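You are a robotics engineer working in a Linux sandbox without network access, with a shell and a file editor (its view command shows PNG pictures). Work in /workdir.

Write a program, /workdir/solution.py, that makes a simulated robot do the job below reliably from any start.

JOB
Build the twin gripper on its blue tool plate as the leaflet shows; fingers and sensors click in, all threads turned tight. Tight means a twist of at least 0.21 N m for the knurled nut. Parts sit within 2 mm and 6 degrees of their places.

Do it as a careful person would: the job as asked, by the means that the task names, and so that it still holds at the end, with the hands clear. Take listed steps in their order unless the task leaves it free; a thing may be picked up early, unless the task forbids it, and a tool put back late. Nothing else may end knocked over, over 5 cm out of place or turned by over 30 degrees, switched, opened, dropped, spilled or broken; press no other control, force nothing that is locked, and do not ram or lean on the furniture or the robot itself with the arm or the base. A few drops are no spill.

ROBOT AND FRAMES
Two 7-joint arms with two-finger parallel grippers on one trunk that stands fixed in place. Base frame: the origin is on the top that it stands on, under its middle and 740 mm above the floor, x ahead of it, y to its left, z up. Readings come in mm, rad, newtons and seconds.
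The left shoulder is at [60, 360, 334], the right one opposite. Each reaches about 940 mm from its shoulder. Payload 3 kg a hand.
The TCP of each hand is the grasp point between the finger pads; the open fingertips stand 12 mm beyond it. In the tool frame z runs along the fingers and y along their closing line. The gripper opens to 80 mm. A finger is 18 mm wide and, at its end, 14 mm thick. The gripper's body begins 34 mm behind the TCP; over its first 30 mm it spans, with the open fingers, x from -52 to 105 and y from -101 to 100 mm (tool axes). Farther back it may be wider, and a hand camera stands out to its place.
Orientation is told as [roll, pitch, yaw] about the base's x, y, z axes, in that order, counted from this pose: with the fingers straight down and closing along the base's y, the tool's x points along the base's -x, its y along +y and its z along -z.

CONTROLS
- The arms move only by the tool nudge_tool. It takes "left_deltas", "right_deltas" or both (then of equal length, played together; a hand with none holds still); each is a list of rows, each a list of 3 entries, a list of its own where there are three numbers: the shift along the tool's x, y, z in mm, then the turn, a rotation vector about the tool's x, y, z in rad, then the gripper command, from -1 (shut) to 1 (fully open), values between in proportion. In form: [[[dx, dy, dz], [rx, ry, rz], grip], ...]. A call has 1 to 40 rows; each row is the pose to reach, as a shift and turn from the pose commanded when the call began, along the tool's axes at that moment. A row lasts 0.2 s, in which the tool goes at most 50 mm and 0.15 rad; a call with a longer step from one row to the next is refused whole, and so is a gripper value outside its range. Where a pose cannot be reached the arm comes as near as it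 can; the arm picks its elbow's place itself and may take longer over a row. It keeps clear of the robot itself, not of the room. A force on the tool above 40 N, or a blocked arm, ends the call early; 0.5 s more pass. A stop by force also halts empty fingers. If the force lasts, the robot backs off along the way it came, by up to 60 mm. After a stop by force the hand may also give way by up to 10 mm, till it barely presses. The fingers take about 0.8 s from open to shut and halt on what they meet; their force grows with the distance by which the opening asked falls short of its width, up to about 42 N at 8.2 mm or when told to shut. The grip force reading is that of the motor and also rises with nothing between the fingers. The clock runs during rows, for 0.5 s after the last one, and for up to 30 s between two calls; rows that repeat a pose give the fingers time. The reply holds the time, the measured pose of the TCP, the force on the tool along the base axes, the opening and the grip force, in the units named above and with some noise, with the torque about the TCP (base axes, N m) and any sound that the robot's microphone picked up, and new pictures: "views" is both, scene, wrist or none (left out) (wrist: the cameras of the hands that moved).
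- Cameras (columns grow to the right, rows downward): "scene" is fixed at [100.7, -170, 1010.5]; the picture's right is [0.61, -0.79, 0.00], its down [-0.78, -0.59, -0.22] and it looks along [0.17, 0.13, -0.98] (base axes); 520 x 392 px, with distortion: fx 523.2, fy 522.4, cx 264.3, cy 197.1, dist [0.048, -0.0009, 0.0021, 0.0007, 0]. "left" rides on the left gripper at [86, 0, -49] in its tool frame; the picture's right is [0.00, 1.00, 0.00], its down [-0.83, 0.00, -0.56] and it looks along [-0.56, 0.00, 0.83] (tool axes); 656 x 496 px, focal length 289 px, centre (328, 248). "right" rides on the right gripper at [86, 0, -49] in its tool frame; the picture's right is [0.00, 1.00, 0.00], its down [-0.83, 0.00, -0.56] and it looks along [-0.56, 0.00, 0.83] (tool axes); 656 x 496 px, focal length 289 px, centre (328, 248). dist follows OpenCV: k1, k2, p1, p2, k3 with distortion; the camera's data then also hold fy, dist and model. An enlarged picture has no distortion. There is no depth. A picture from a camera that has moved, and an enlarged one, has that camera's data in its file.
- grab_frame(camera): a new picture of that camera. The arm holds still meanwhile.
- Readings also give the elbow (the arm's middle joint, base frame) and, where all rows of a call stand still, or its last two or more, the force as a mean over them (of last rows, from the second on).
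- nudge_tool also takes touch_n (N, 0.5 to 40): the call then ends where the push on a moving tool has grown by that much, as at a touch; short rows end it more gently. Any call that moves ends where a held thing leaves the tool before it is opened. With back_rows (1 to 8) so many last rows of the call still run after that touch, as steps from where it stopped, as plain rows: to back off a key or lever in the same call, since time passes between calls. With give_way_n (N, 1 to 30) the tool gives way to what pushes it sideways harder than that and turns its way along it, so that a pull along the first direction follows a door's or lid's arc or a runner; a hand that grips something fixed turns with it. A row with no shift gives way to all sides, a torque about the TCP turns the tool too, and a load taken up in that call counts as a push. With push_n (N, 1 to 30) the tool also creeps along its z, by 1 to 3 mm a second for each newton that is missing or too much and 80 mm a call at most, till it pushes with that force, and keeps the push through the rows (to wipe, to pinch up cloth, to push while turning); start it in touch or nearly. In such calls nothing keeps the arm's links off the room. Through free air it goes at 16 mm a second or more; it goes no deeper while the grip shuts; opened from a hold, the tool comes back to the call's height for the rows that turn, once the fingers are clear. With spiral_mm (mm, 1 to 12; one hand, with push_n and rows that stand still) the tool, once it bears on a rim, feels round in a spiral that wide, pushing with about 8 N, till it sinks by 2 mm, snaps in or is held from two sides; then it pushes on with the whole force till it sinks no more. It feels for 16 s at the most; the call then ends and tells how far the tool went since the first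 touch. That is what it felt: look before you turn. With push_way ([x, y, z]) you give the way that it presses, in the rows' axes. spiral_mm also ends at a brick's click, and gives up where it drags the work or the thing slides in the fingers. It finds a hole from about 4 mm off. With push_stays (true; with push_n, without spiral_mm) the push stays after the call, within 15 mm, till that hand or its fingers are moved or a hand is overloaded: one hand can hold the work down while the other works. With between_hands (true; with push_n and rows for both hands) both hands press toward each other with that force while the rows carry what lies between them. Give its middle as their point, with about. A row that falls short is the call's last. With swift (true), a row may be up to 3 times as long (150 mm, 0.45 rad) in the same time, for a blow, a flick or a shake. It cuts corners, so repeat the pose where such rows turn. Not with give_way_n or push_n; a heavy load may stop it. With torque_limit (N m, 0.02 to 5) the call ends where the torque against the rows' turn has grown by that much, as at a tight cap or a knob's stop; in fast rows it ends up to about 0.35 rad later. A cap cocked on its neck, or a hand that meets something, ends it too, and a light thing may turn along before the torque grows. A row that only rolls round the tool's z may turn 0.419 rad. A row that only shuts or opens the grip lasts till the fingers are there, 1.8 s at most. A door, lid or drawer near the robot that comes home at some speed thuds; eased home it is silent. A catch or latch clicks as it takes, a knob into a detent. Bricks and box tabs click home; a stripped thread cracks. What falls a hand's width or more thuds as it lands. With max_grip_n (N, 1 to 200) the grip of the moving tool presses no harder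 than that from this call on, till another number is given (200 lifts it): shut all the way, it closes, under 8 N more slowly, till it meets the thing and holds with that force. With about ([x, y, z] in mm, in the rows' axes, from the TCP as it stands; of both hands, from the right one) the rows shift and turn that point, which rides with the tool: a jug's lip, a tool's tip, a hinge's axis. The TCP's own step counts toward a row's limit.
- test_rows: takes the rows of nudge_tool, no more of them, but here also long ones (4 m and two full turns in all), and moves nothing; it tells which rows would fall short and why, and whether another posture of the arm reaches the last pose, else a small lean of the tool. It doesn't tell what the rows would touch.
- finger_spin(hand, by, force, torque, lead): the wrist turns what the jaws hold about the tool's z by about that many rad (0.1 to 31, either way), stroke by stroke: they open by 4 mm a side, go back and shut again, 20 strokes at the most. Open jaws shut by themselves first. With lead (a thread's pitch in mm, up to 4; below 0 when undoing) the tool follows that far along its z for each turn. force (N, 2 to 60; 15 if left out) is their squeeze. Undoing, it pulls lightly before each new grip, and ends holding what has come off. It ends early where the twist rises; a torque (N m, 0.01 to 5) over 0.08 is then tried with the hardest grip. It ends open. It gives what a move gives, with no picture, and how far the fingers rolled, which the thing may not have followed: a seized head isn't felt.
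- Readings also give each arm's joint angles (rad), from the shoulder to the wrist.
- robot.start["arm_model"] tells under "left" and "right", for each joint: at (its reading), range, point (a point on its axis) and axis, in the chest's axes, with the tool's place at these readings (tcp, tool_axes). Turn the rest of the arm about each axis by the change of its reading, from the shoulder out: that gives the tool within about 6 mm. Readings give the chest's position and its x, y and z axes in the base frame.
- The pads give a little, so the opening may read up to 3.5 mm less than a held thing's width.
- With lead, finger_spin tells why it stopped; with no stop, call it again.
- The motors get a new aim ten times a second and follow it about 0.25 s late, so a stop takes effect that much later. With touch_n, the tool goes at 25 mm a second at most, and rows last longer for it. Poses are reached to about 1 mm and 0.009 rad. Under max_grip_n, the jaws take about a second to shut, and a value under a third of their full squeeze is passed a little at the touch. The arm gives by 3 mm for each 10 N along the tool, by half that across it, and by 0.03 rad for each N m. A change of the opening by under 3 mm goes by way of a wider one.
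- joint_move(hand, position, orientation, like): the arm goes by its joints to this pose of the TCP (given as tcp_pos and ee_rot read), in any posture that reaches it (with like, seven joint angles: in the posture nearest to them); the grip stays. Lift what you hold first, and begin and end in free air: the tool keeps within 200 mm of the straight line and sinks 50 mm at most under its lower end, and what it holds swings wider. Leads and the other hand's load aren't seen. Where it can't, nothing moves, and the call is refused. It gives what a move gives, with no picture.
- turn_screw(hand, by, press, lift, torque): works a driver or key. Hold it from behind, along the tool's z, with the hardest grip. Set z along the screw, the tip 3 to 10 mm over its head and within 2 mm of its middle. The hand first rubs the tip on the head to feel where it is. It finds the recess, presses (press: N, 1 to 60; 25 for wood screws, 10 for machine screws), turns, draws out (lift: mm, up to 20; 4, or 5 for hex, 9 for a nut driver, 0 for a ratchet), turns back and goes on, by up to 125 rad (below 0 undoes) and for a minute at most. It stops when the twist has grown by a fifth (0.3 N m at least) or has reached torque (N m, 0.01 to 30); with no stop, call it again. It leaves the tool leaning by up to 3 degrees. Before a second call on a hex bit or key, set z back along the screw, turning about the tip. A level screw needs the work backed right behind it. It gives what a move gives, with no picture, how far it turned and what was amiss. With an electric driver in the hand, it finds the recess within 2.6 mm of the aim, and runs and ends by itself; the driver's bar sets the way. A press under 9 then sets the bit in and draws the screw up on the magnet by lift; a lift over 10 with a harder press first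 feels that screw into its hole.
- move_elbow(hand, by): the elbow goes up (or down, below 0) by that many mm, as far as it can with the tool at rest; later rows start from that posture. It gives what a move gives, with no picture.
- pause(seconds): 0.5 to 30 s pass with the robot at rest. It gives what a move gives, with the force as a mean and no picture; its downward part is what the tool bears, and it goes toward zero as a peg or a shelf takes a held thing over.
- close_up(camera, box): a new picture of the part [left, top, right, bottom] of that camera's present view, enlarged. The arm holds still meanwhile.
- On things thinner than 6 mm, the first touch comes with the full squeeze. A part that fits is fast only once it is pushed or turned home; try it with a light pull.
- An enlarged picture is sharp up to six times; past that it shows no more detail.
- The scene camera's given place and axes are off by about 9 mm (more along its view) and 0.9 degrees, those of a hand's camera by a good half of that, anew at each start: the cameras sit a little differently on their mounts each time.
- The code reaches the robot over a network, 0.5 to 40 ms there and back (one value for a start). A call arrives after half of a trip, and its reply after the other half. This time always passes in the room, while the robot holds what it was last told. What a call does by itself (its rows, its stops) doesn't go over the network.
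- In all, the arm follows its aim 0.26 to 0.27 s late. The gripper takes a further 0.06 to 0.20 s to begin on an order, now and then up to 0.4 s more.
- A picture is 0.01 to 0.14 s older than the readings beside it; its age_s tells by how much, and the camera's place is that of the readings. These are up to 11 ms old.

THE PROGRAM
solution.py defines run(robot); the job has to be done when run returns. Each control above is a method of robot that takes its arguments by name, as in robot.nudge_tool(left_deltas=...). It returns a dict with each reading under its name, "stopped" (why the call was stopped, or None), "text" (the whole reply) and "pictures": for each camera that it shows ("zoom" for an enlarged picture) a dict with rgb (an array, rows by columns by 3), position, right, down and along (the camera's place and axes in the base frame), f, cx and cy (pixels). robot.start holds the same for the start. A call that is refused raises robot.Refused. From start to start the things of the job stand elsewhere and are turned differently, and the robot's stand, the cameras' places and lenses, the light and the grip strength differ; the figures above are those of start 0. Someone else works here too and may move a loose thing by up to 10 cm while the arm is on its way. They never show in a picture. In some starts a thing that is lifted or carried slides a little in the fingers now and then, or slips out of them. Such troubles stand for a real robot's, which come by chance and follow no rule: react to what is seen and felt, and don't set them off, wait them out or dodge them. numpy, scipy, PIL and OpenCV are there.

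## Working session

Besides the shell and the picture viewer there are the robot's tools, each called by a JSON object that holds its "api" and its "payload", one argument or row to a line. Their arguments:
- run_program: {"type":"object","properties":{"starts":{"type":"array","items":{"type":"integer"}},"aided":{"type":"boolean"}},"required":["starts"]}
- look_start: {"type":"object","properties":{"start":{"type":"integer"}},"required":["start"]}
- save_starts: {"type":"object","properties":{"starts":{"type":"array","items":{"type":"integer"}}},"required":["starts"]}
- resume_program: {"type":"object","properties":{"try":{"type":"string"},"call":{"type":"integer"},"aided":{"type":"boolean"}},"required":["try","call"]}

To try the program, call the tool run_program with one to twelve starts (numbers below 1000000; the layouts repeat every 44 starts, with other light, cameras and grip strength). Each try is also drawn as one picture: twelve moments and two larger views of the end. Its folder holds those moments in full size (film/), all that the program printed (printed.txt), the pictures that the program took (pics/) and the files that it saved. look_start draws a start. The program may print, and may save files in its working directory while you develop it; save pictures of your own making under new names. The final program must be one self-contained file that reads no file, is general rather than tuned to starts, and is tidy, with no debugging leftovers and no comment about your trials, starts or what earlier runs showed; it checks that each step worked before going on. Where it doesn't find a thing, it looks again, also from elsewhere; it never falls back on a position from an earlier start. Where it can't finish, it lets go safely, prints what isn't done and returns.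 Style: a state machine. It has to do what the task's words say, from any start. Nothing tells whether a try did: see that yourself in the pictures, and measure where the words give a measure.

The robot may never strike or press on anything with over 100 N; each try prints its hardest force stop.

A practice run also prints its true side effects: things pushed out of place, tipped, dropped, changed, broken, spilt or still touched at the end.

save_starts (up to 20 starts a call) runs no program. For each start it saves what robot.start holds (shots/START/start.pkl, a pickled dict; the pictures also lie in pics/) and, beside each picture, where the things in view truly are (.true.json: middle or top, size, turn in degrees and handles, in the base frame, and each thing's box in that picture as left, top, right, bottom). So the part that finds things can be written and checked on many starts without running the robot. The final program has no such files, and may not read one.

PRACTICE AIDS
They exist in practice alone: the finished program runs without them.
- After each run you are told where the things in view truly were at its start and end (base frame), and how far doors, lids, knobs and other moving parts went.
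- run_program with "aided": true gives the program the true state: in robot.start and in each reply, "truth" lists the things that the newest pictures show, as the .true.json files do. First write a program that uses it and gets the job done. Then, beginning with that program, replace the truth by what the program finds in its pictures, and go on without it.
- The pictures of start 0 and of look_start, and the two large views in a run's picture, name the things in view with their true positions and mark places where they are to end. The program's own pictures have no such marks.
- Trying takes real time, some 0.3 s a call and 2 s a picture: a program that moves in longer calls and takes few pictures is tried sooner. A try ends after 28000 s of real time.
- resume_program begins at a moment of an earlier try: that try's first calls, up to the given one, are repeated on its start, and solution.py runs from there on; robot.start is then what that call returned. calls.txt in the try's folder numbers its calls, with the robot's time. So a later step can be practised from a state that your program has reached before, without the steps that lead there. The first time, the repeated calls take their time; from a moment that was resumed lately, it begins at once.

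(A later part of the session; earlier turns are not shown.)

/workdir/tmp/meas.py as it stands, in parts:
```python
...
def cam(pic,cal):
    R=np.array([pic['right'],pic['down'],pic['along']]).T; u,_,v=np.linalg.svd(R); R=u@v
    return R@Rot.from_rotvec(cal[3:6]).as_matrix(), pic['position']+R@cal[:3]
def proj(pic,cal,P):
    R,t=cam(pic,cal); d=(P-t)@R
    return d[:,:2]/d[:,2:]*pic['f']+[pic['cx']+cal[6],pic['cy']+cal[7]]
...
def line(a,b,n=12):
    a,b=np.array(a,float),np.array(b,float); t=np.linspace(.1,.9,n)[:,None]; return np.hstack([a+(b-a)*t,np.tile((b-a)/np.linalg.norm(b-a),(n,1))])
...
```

View /workdir/tmp/a.png

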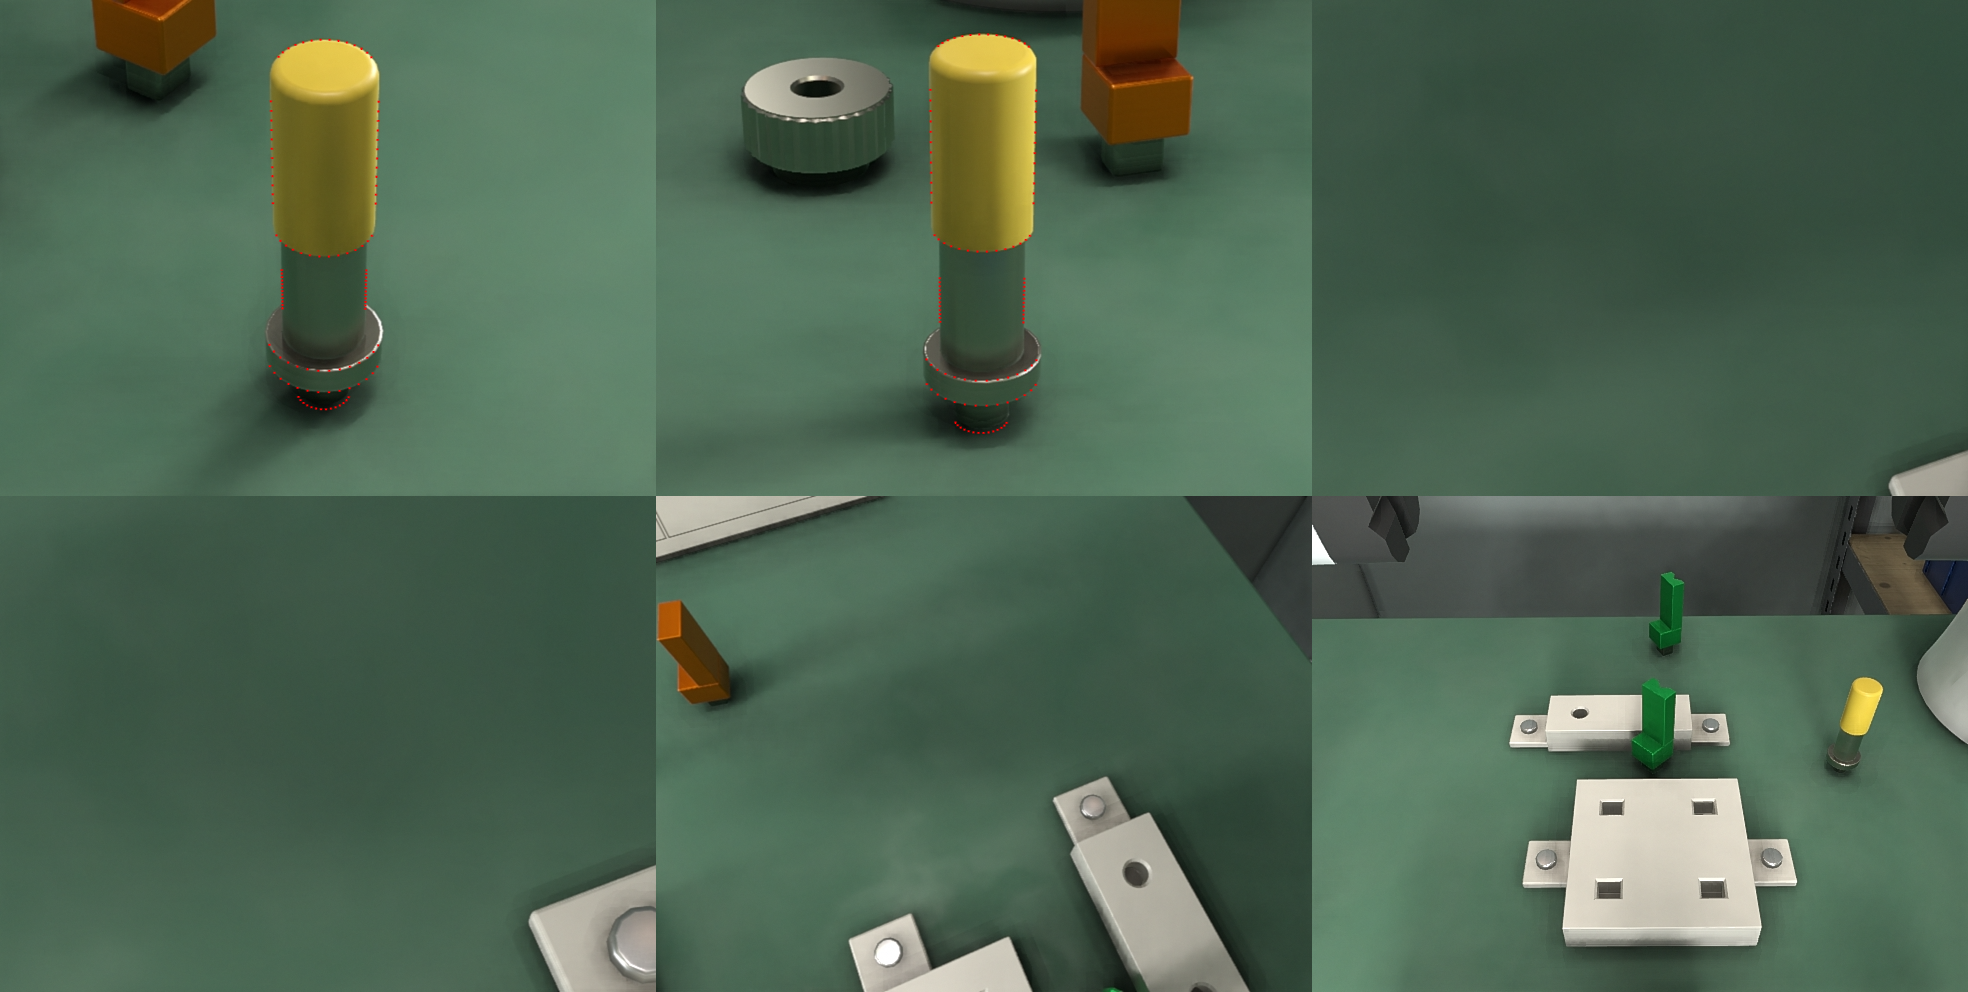

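```bash
cd /workdir/tmp
python3 - <<'E'
from meas import *
np.set_printoptions(precision=0)
log=pickle.load(open('../runs/009_start0/log.pkl','rb')); c0=np.load('cal_r0.npy')
def ray(p,u,v,z,c=c0):
    R,t=cam(p,c); d=R@[(655-u-p['cx']+.5)/p['f'],(495-v-p['cy']+.5)/p['f'],1]; return (t+d*(z-t[2])/d[2]).round(0)
p=[l['pic'] for l in log if l['tag']=='stands'][0]
for z in (0,4,10,12,14): print(z,[ray(p,u/.75,(v-372)/.75,z)[:2].tolist() for u,v in ((321,476),(392,542),(299,591),(237,513),(297,601),(380,596),(355,607))])
for z in (0,4,12,14,16): print(z,[ray(p,u/.75,(v-372)/.75,z)[:2].tolist() for u,v in ((160,568),(201,548),(263,643),(219,668),(216,676),(278,683),(243,703))])
L=[l['pic'] for l in log if l['side']=='left']; z8=np.r_[0,0,0,0,0,0,-.5,-.5]
p=L[-2]
for z in (0,25,30,71): print(z,[ray(p,(u-984)/.75,(v-744)/.75,z,z8)[:2].tolist() for u,v in ((1158,957),(1258,1003),(1308,925),(1256,1026),(1190,898),(1281,879))])
ims=[]
for s in (5,7,24):
  d=pickle.load(open(f'../shots/{s}/start.pkl','rb'))['pictures']['scene']
  for z in (0,):
    Y,X=np.meshgrid(np.arange(480,-480,-.5),np.arange(200,-120,-.5)); P=np.dstack([X,Y,X*0+z]); q=P-d['position']; zz=q@d['along']; x=q@d['right']/zz; y=q@d['down']/zz; k=1+.048*(x*x+y*y)
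    im=cv2.remap(d['rgb'][:,:,::-1],(x*k*d['f']+d['cx']).astype('f4'),(y*k*d['fy']+d['cy']).astype('f4'),cv2.INTER_CUBIC)
    for g in range(-450,480,50): cv2.line(im,((480-g)*2,0),((480-g)*2,640),(0,0,255) if g==0 else (0,90,90),1)
    for g in range(-100,200,50): cv2.line(im,(0,(200-g)*2),(1920,(200-g)*2),(0,0,255) if g==0 else (0,90,90),1)
    ims.append(im)
cv2.imwrite('a.png',cv2.resize(np.vstack(ims[:2]),None,fx=.8,fy=.8))
a=log[0]['pic']
for name,u,v in (('disc left',202,222),('disc right',245,222),('bar tip',248,195),('bar tip2',236,200),('disc front bottom',222,241)):
    R,t=cam(a,c0); d=R@[(655-u/.75-328)/289,(495-v/.75-248)/289,1]; print(name,[(t+d*(y-t[1])/d[1]) for y in(-40,-20,0,20,40)])
E
```

```text
0 [[239.0, -192.0], [325.0, -191.0], [328.0, -275.0], [243.0, -274.0], [334.0, -281.0], [357.0, -231.0], [356.0, -251.0]]
4 [[242.0, -195.0], [327.0, -195.0], [330.0, -277.0], [246.0, -276.0], [336.0, -282.0], [359.0, -234.0], [358.0, -253.0]]
10 [[248.0, -200.0], [330.0, -200.0], [333.0, -280.0], [252.0, -279.0], [339.0, -285.0], [361.0, -238.0], [360.0, -257.0]]
12 [[250.0, -202.0], [332.0, -202.0], [334.0, -281.0], [254.0, -280.0], [340.0, -286.0], [362.0, -239.0], [361.0, -258.0]]
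14 [[252.0, -204.0], [333.0, -203.0], [335.0, -282.0], [256.0, -281.0], [341.0, -287.0], [363.0, -241.0], [362.0, -259.0]]
0 [[264.0, -347.0], [261.0, -314.0], [349.0, -316.0], [350.0, -346.0], [353.0, -350.0], [375.0, -321.0], [375.0, -344.0]]
4 [[267.0, -348.0], [265.0, -316.0], [351.0, -317.0], [352.0, -347.0], [355.0, -351.0], [376.0, -323.0], [376.0, -345.0]]
12 [[274.0, -349.0], [271.0, -318.0], [354.0, -319.0], [355.0, -348.0], [359.0, -352.0], [379.0, -325.0], [379.0, -347.0]]
14 [[276.0, -350.0], [273.0, -319.0], [355.0, -320.0], [356.0, -349.0], [360.0, -352.0], [379.0, -326.0], [380.0, -347.0]]
16 [[277.0, -350.0], [275.0, -320.0], [356.0, -321.0], [357.0, -349.0], [361.0, -353.0], [380.0, -326.0], [380.0, -348.0]]
0 [[340.0, 358.0], [340.0, 441.0], [253.0, 441.0], [357.0, 448.0], [272.0, 341.0], [210.0, 398.0]]
25 [[356.0, 373.0], [356.0, 448.0], [278.0, 449.0], [371.0, 455.0], [296.0, 359.0], [240.0, 409.0]]
30 [[360.0, 377.0], [360.0, 450.0], [283.0, 450.0], [374.0, 456.0], [300.0, 362.0], [246.0, 412.0]]
71 [[387.0, 402.0], [387.0, 462.0], [325.0, 462.0], [399.0, 467.0], [339.0, 391.0], [295.0, 431.0]]
disc left [array([-17., -40.,  33.]), array([-56., -20.,   5.]), array([-95.,   0., -23.]), array([-134.,   20.,  -50.]), array([-173.,   40.,  -78.])]
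disc right [array([126., -40.,  92.]), array([102., -20.,  71.]), array([79.,  0., 49.]), array([55., 20., 28.]), array([31., 40.,  7.])]
bar tip [array([141., -40., 145.]), array([119., -20., 130.]), array([ 97.,  -0., 114.]), array([74., 20., 99.]), array([52., 40., 83.])]
bar tip2 [array([112., -40., 128.]), array([ 86., -20., 110.]), array([61.,  0., 93.]), array([36., 20., 75.]), array([10., 40., 58.])]
disc front bottom [array([ 48., -40.,  14.]), array([ 15., -20., -16.]), array([-17.,   0., -46.]), array([-49.,  20., -75.]), array([ -81.,   40., -105.])]
```

View /workdir/tmp/a.png

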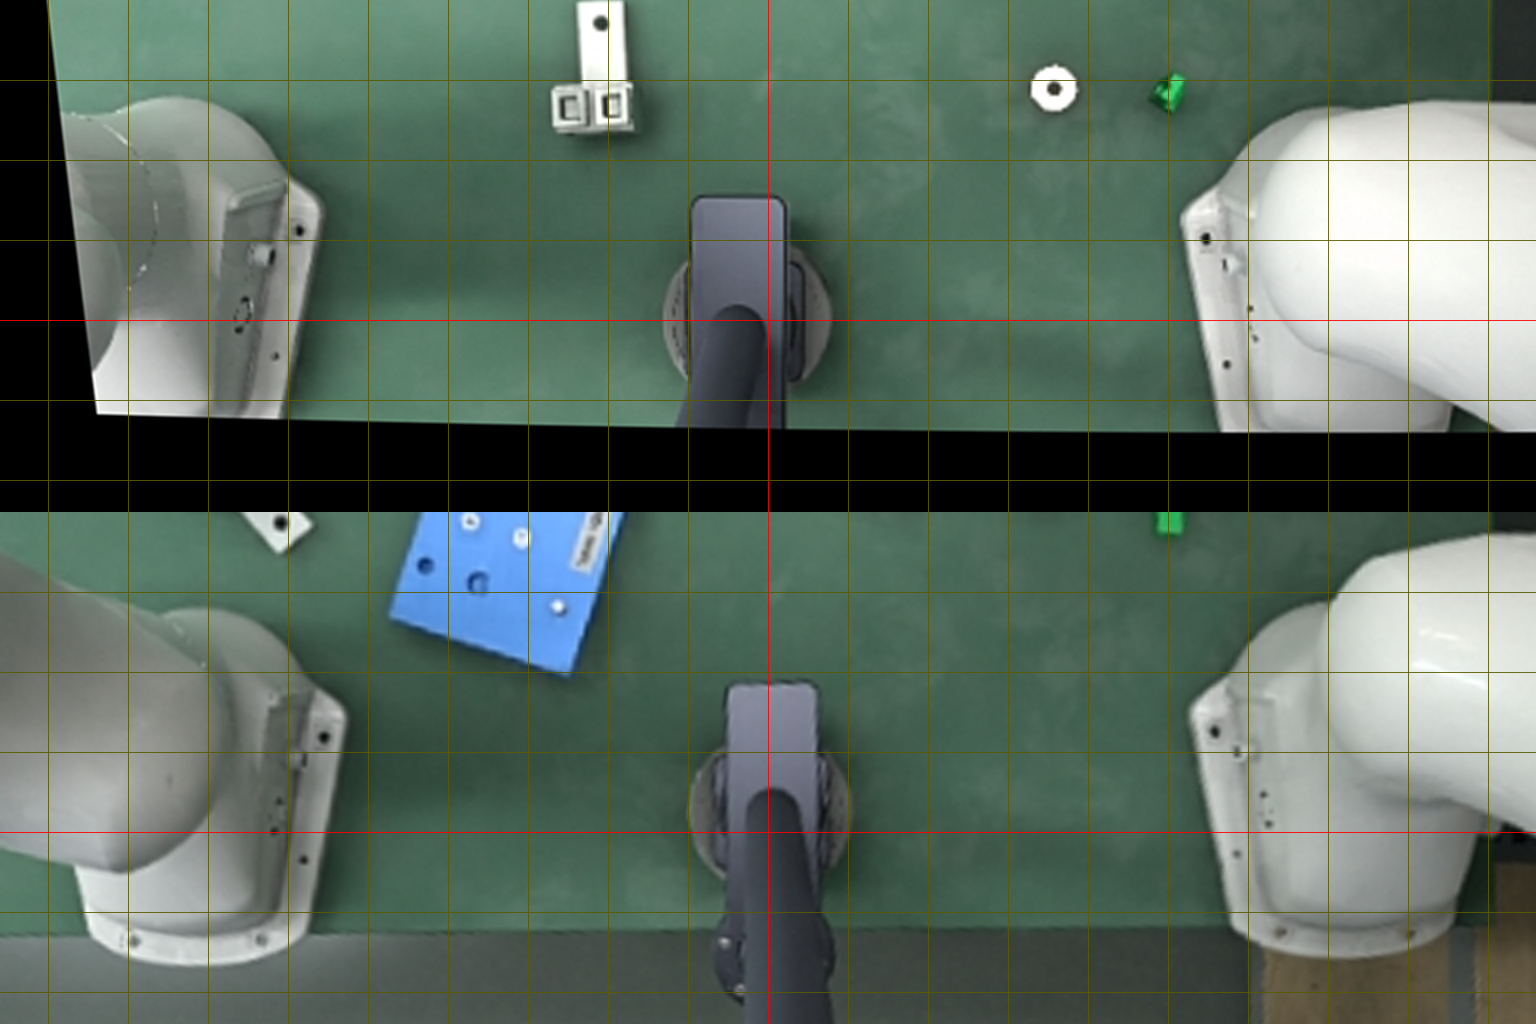

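```bash
cd /workdir/tmp
python3 - <<'E'
from meas import *
log=pickle.load(open('../runs/009_start0/log.pkl','rb')); c0=np.load('cal_r0.npy')
H=[l for l in log if l['tag']=='hand']
def view(l,ax,rng,zr,k,off=0,step=10):
    p,R,w=l['other']; A,Z=np.meshgrid(np.arange(rng[0],rng[1],1/k),np.arange(zr[0],zr[1],1/k))
    P=np.zeros(A.shape+(3,)); P[...,ax]=A; P[...,2]=Z; P[...,1-ax]=off
    u=proj(l['pic'],c0,P.reshape(-1,3)@R.T+p).reshape(A.shape+(2,)).astype('f4')
    im=cv2.remap(l['pic']['rgb'][:,:,::-1],u[...,0],u[...,1],cv2.INTER_CUBIC); im=(255*(im/255)**.7).astype('u1')
    for g in range(-200,200,step):
        c=(0,0,255) if g==0 else (0,160,160)
        cv2.line(im,(int((g-rng[0])*k),0),(int((g-rng[0])*k),2000),c,1); cv2.putText(im,str(g),(int((g-rng[0])*k),10),0,.35,(0,0,255))
        cv2.line(im,(0,int((g-zr[0])*k)),(2000,int((g-zr[0])*k)),c,1); cv2.putText(im,str(g),(0,int((g-zr[0])*k)),0,.35,(0,0,255))
    print(w); return im
a=view(H[0],0,(-70,130),(-170,20),4,step=20); b=view(H[1],1,(-120,120),(-170,20),4,step=20)
c=view(H[4],1,(-55,55),(-50,20),8); d=view(H[3],0,(-60,50),(-50,20),8)
cv2.imwrite('a.png',np.vstack([np.hstack([a,b]),np.hstack([c,d])]))
E
```

```text
80.0
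80.0
16.1
16.1
```

View /workdir/tmp/a.png

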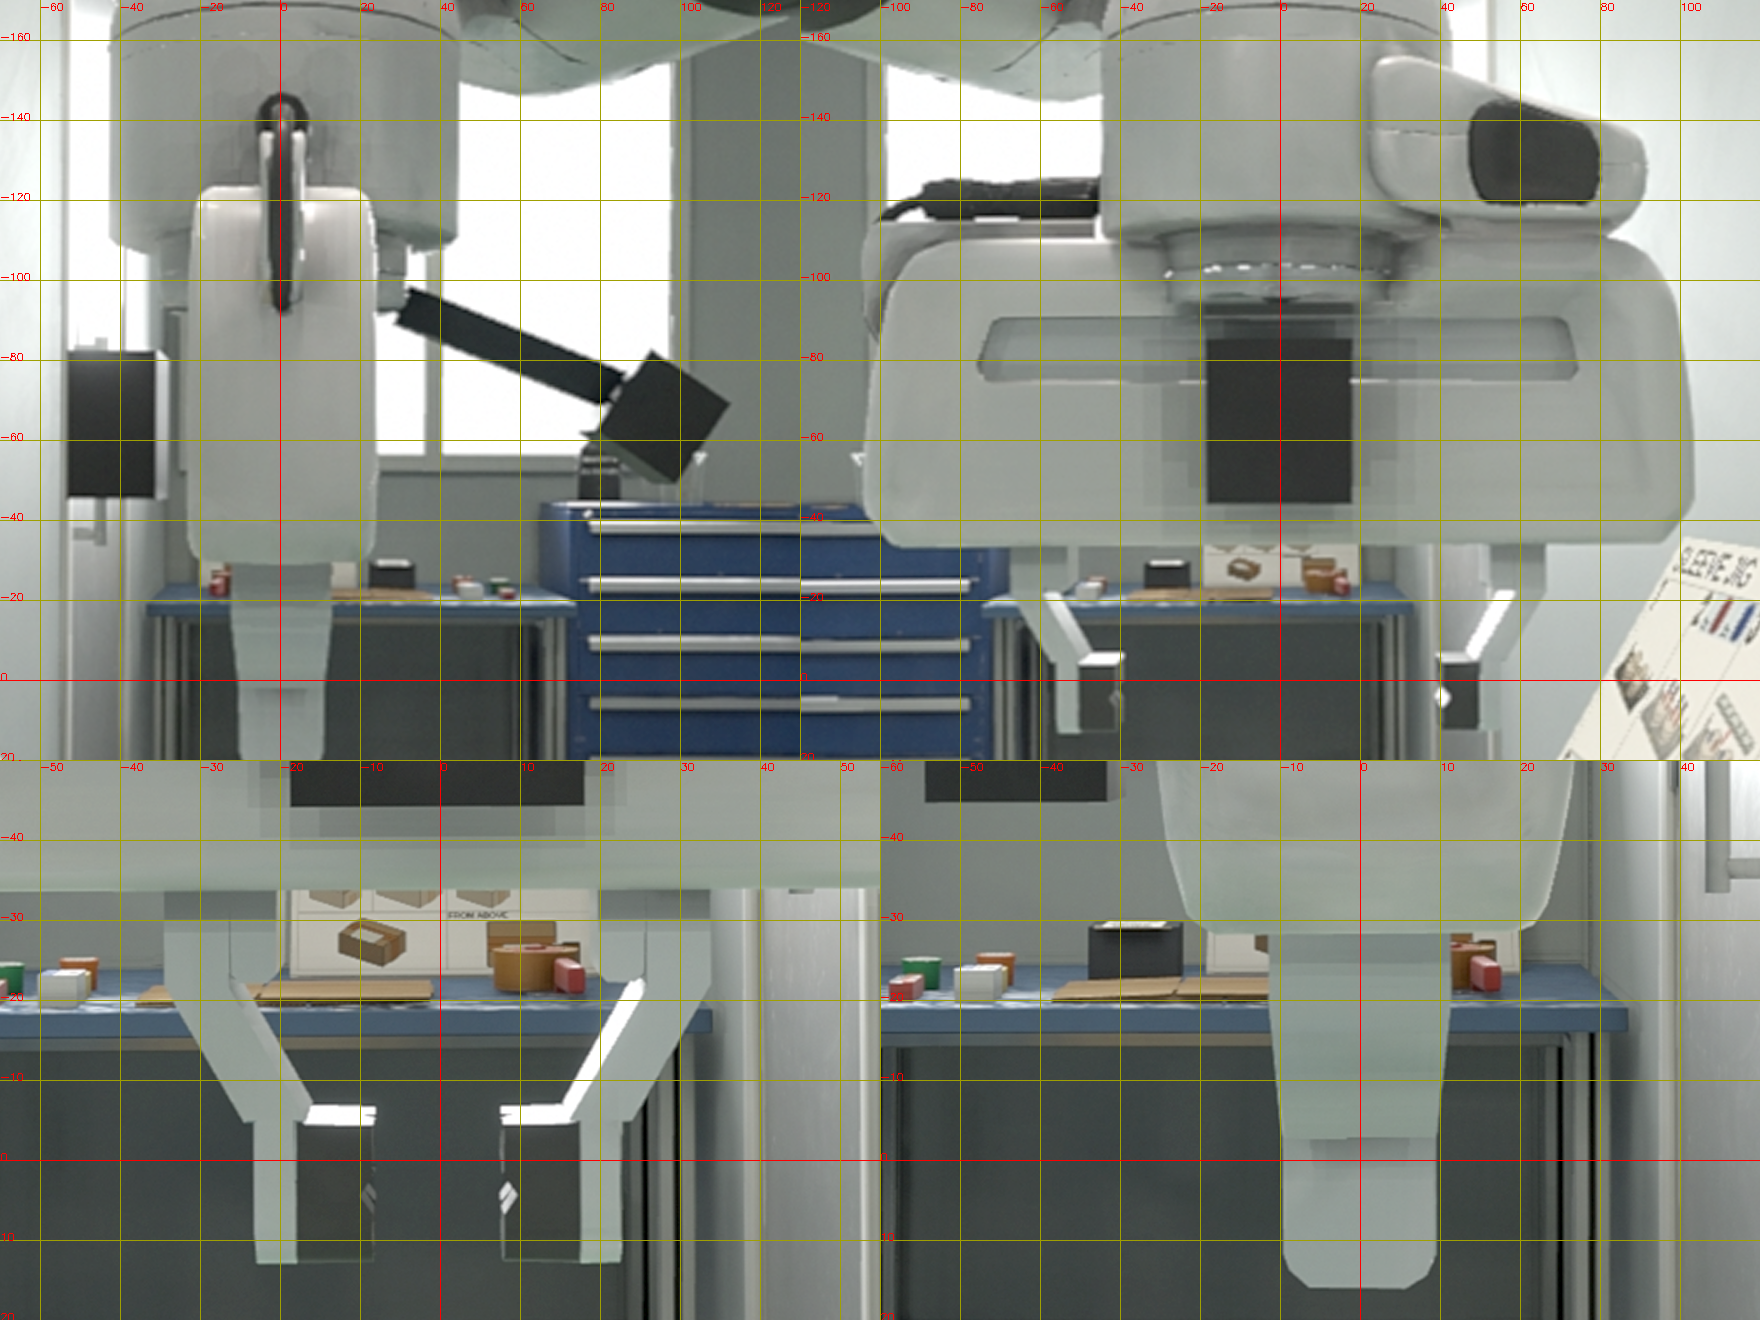

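```bash
cd /workdir && ls && ls tmp runs && cat tmp/kin.py && cat tmp/base.py && cat tmp/lay.py && cat tmp/mont.py
```

```text
pics
runs
shots
solution.py
start0
tmp
runs:
002_start1
005_start0
006_start0
007_start0
008_start0
009_start0

tmp:
a.png
b.png
base.py
cal_r0.npy
kin.py
lay.py
leaf.py
m0.png
m1.png
m1.py
m2.py
m3.py
meas.py
mont.py
top.py
import numpy as np
from scipy.spatial.transform import Rotation as Rot
R0=np.diag([-1.,1.,-1.])
def rot(rpy): return Rot.from_euler('xyz',rpy).as_matrix()@R0
def rpy(R): return Rot.from_matrix(R@R0).as_euler('xyz')
class Kin:
    def __init__(s,start,side):
        m=start['arm_model'][side]; C=np.array(start['chest axes']).T; c=np.array(start['chest position'])
        s.at=np.array(m['at']); s.lo,s.hi=np.array(m['range']).T
        s.pt=np.array(m['point'])@C.T+c; s.ax=np.array(m['axis'])@C.T; s.ax/=np.linalg.norm(s.ax,axis=1)[:,None]
        s.tcp=C@m['tcp']+c; s.R=C@np.array(m['tool_axes']).T
        s.K=np.array([np.cross(np.eye(3),a) for a in s.ax])
    def fk(s,q):
        q=np.atleast_2d(q); n=len(q); R=np.tile(np.eye(3),(n,1,1)); t=np.zeros((n,3)); P=[];A=[]
        for j in range(7):
            P.append(R@s.pt[j]+t); A.append(R@s.ax[j])
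            d=(q[:,j]-s.at[j])[:,None,None]
            R=R@(np.eye(3)+np.sin(d)*s.K[j]+(1-np.cos(d))*(s.K[j]@s.K[j]))
            t=P[-1]-R@s.pt[j]
        return R@s.tcp+t,R@s.R,np.stack(P,1),np.stack(A,1)
    def ik(s,p,R,q0,fix=True,it=40):
        q=np.array(q0,float)
        for _ in range(it):
            p1,R1,P,A=s.fk(q)
            e=np.r_[(p-p1[0])/300,Rot.from_matrix(R@R1[0].T).as_rotvec()]
            J=np.vstack([np.cross(A[0],p1[0]-P[0]).T/300,A[0].T])
            if fix: J[:,2]=0
            dq=J.T@np.linalg.solve(J@J.T+1e-3*np.eye(6),e); dq*=min(1,0.4/(abs(dq).max()+1e-9))
            q=np.clip(q+dq,s.lo+0.03,s.hi-0.03)
        return q,np.linalg.norm(e)
    def solve(s,p,R,side):
        sg=1 if side=='right' else -1
        az=np.arctan2(p[1]-s.pt[0][1],p[0]-s.pt[0][0]); yaw=np.arctan2(-R[1,0],-R[0,0])
        j7=(sg*(az-yaw)+3.93)%(2*np.pi)-3.93
        return s.ik(p,R,[sg*az,0,0,2.3,0,0.85,j7])
import numpy as np, cv2, pickle, time
from scipy.spatial.transform import Rotation as Rot
R0=np.diag([-1.,1.,-1.])
def rot(rpy): return Rot.from_euler('xyz',rpy).as_matrix()@R0
def rpy(R): return Rot.from_matrix(R@R0).as_euler('xyz')
class Arm:
    def __init__(s,robot,side):
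        s.robot=robot; s.side=side; s.r=robot.start; s.g=1.0; s.e=np.zeros(3)
        s.sync()
    def sync(s):
        s.p=np.array(s.r[s.side+'_tcp_pos'],float); e=np.array(s.r[s.side+'_ee_rot'])
        e[2]+=2*np.pi*np.round((s.e[2]-e[2])/2/np.pi); s.e=e
    def mp(s): return np.array(s.r[s.side+'_tcp_pos'],float)
    def mR(s): return rot(s.r[s.side+'_ee_rot'])
    def go(s,p=None,e=None,g=None,step=45,hold=0,ang=0.14,**kw):
        p=s.p if p is None else np.array(p,float); e=s.e if e is None else np.array(e,float)
        if g is not None: s.g=g
        n=int(max(1,np.ceil(np.linalg.norm(p-s.p)/step),np.ceil(np.linalg.norm(e-s.e)/ang)))
        W=[(s.p+(p-s.p)*i/n,s.e+(e-s.e)*i/n) for i in range(1,n+1)]; W+=[W[-1]]*hold
        while W:
            k=0
            while k<min(40,len(W)) and np.linalg.norm(W[k][1]-s.e)<2.9: k+=1
            R=rot(s.e)
            rows=[[(R.T@(a-s.p)).tolist(),Rot.from_matrix(R.T@rot(b)).as_rotvec().tolist(),s.g] for a,b in W[:k]]
            s.r=s.robot.nudge_tool(**{s.side+'_deltas':rows},**kw)
            s.p,s.e=W[k-1]; W=W[k:]
            if s.r['stopped']: print('STOP',s.r['stopped']); s.sync(); break
        return s.r
CAM_P=np.array([86.,0,-49.]); 
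CAM_R=np.array([[0,1.,0],[-0.8282,0,-0.5605],[-0.5605,0,0.8282]]).T
def look_pose(target,yaw,tilt,dist):
    e=[0,np.radians(34.09)-tilt,yaw]; R=rot(e)
    c=np.array(target,float)-R@CAM_R[:,2]*dist
    return c-R@CAM_P,e
def proj(p,P):
    d=np.asarray(P,float)-p['position']; z=d@p['along']
    return np.stack([d@p['right']/z*p['f']+p['cx'], d@p['down']/z*p['f']+p['cy']],-1)
LOG=[]
def snap(robot,A,tag,zoom=1,at=None):
    if zoom==1:
        r=robot.grab_frame(camera=A.side); pic=r['pictures'][A.side]
    else:
        c=np.array([328,248.])
        if at is not None:
            Rc=A.mR()@CAM_R; d=Rc.T@(np.array(at)-A.mp()-A.mR()@CAM_P); c=c+288.9*d[:2]/d[2]
        h=np.array([328,248.])/zoom; c=np.clip(c,h,np.array([656,496])-h)
        r=robot.close_up(camera=A.side,box=[int(v) for v in (*(c-h),*(c+h))]); pic=r['pictures']['zoom']
    LOG.append(dict(tag=tag,pic=pic,p=A.mp(),R=A.mR(),truth=r.get('truth'),side=A.side))
    return pic
def jump(A,p,e):
    k=Kin(A.robot.start,A.side); q,err=k.solve(np.array(p,float),rot(e),A.side)
    if err>2e-3: print('no ik',p,e,q.round(2)); return False
    t0=A.r['t']; w=time.time()
    try: A.r=A.robot.joint_move(hand=A.side,position=[float(v) for v in p],orientation=rpy(rot(e)).tolist(),like=q.tolist())
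    except A.robot.Refused as x: print('refused',x); return False
    A.p=np.array(p,float); A.e=np.array(e,float)
    print('jump',round(A.r['t']-t0,1),round(time.time()-w,1),(A.mp()-p).round(1),Rot.from_matrix(A.mR()@rot(e).T).as_rotvec().round(3),q.round(2),(A.r[A.side+'_joint angles']-q).round(2),A.r['stopped'])
    return True
import json,glob
def things(s):
    T={}
    for c in ['scene','left','right']:
        for t in json.load(open(f'/workdir/shots/{s}/pics/000_{c}.true.json'))['things']:
            T[(t['name'],tuple(t['centre']))]=t
    return list(T.values())
if __name__=='__main__':
  import collections
  R=collections.defaultdict(list)
  for s in range(46):
    T=things(s)
    cnt=collections.Counter(t['name'] for t in T)
    p=[t for t in T if t['name']=='tool plate']
    l=[t for t in T if t['name']=='leaflet']
    odd=[(t['name'],t['centre'],t['size'],t['yaw'],t['tilt']) for t in T if t['tilt']!=0 or (t['foot_top_z'][0]!=0 and 'sleeve'!=t['name'][-6:])]
    print(s,[(q['centre'][:2],q['yaw']) for q in p],[(q['centre'][:2],q['yaw']) for q in l],sum(v for k,v in cnt.items() if k in('centring bush','gripper body','knurled nut','vee finger','flat finger','sleeve sensor')),odd)
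    for t in T: R[t['name']].append(t['centre'])
  import numpy as np
  for k,v in R.items(): print(k,len(v),np.min(v,0),np.max(v,0))
import sys,cv2,numpy as np
# usage: mont.py out cols flip scale files...
out,cols,flip,sc=sys.argv[1],int(sys.argv[2]),int(sys.argv[3]),float(sys.argv[4]); fs=sys.argv[5:]
ims=[]
for f in fs:
    im=cv2.imread(f)
    if flip: im=im[::-1,::-1]
    im=cv2.resize(im,None,fx=sc,fy=sc,interpolation=cv2.INTER_AREA if sc<1 else cv2.INTER_CUBIC).copy()
    cv2.putText(im,f.split('/')[-1][:-4],(3,14),0,0.45,(0,255,255),1)
    ims.append(im)
h=max(i.shape[0] for i in ims); w=max(i.shape[1] for i in ims)
rows=-(-len(ims)//cols); M=np.zeros((rows*h,cols*w,3),np.uint8)
for k,i in enumerate(ims): M[k//cols*h:k//cols*h+i.shape[0],k%cols*w:k%cols*w+i.shape[1]]=i
cv2.imwrite(out,M)
```

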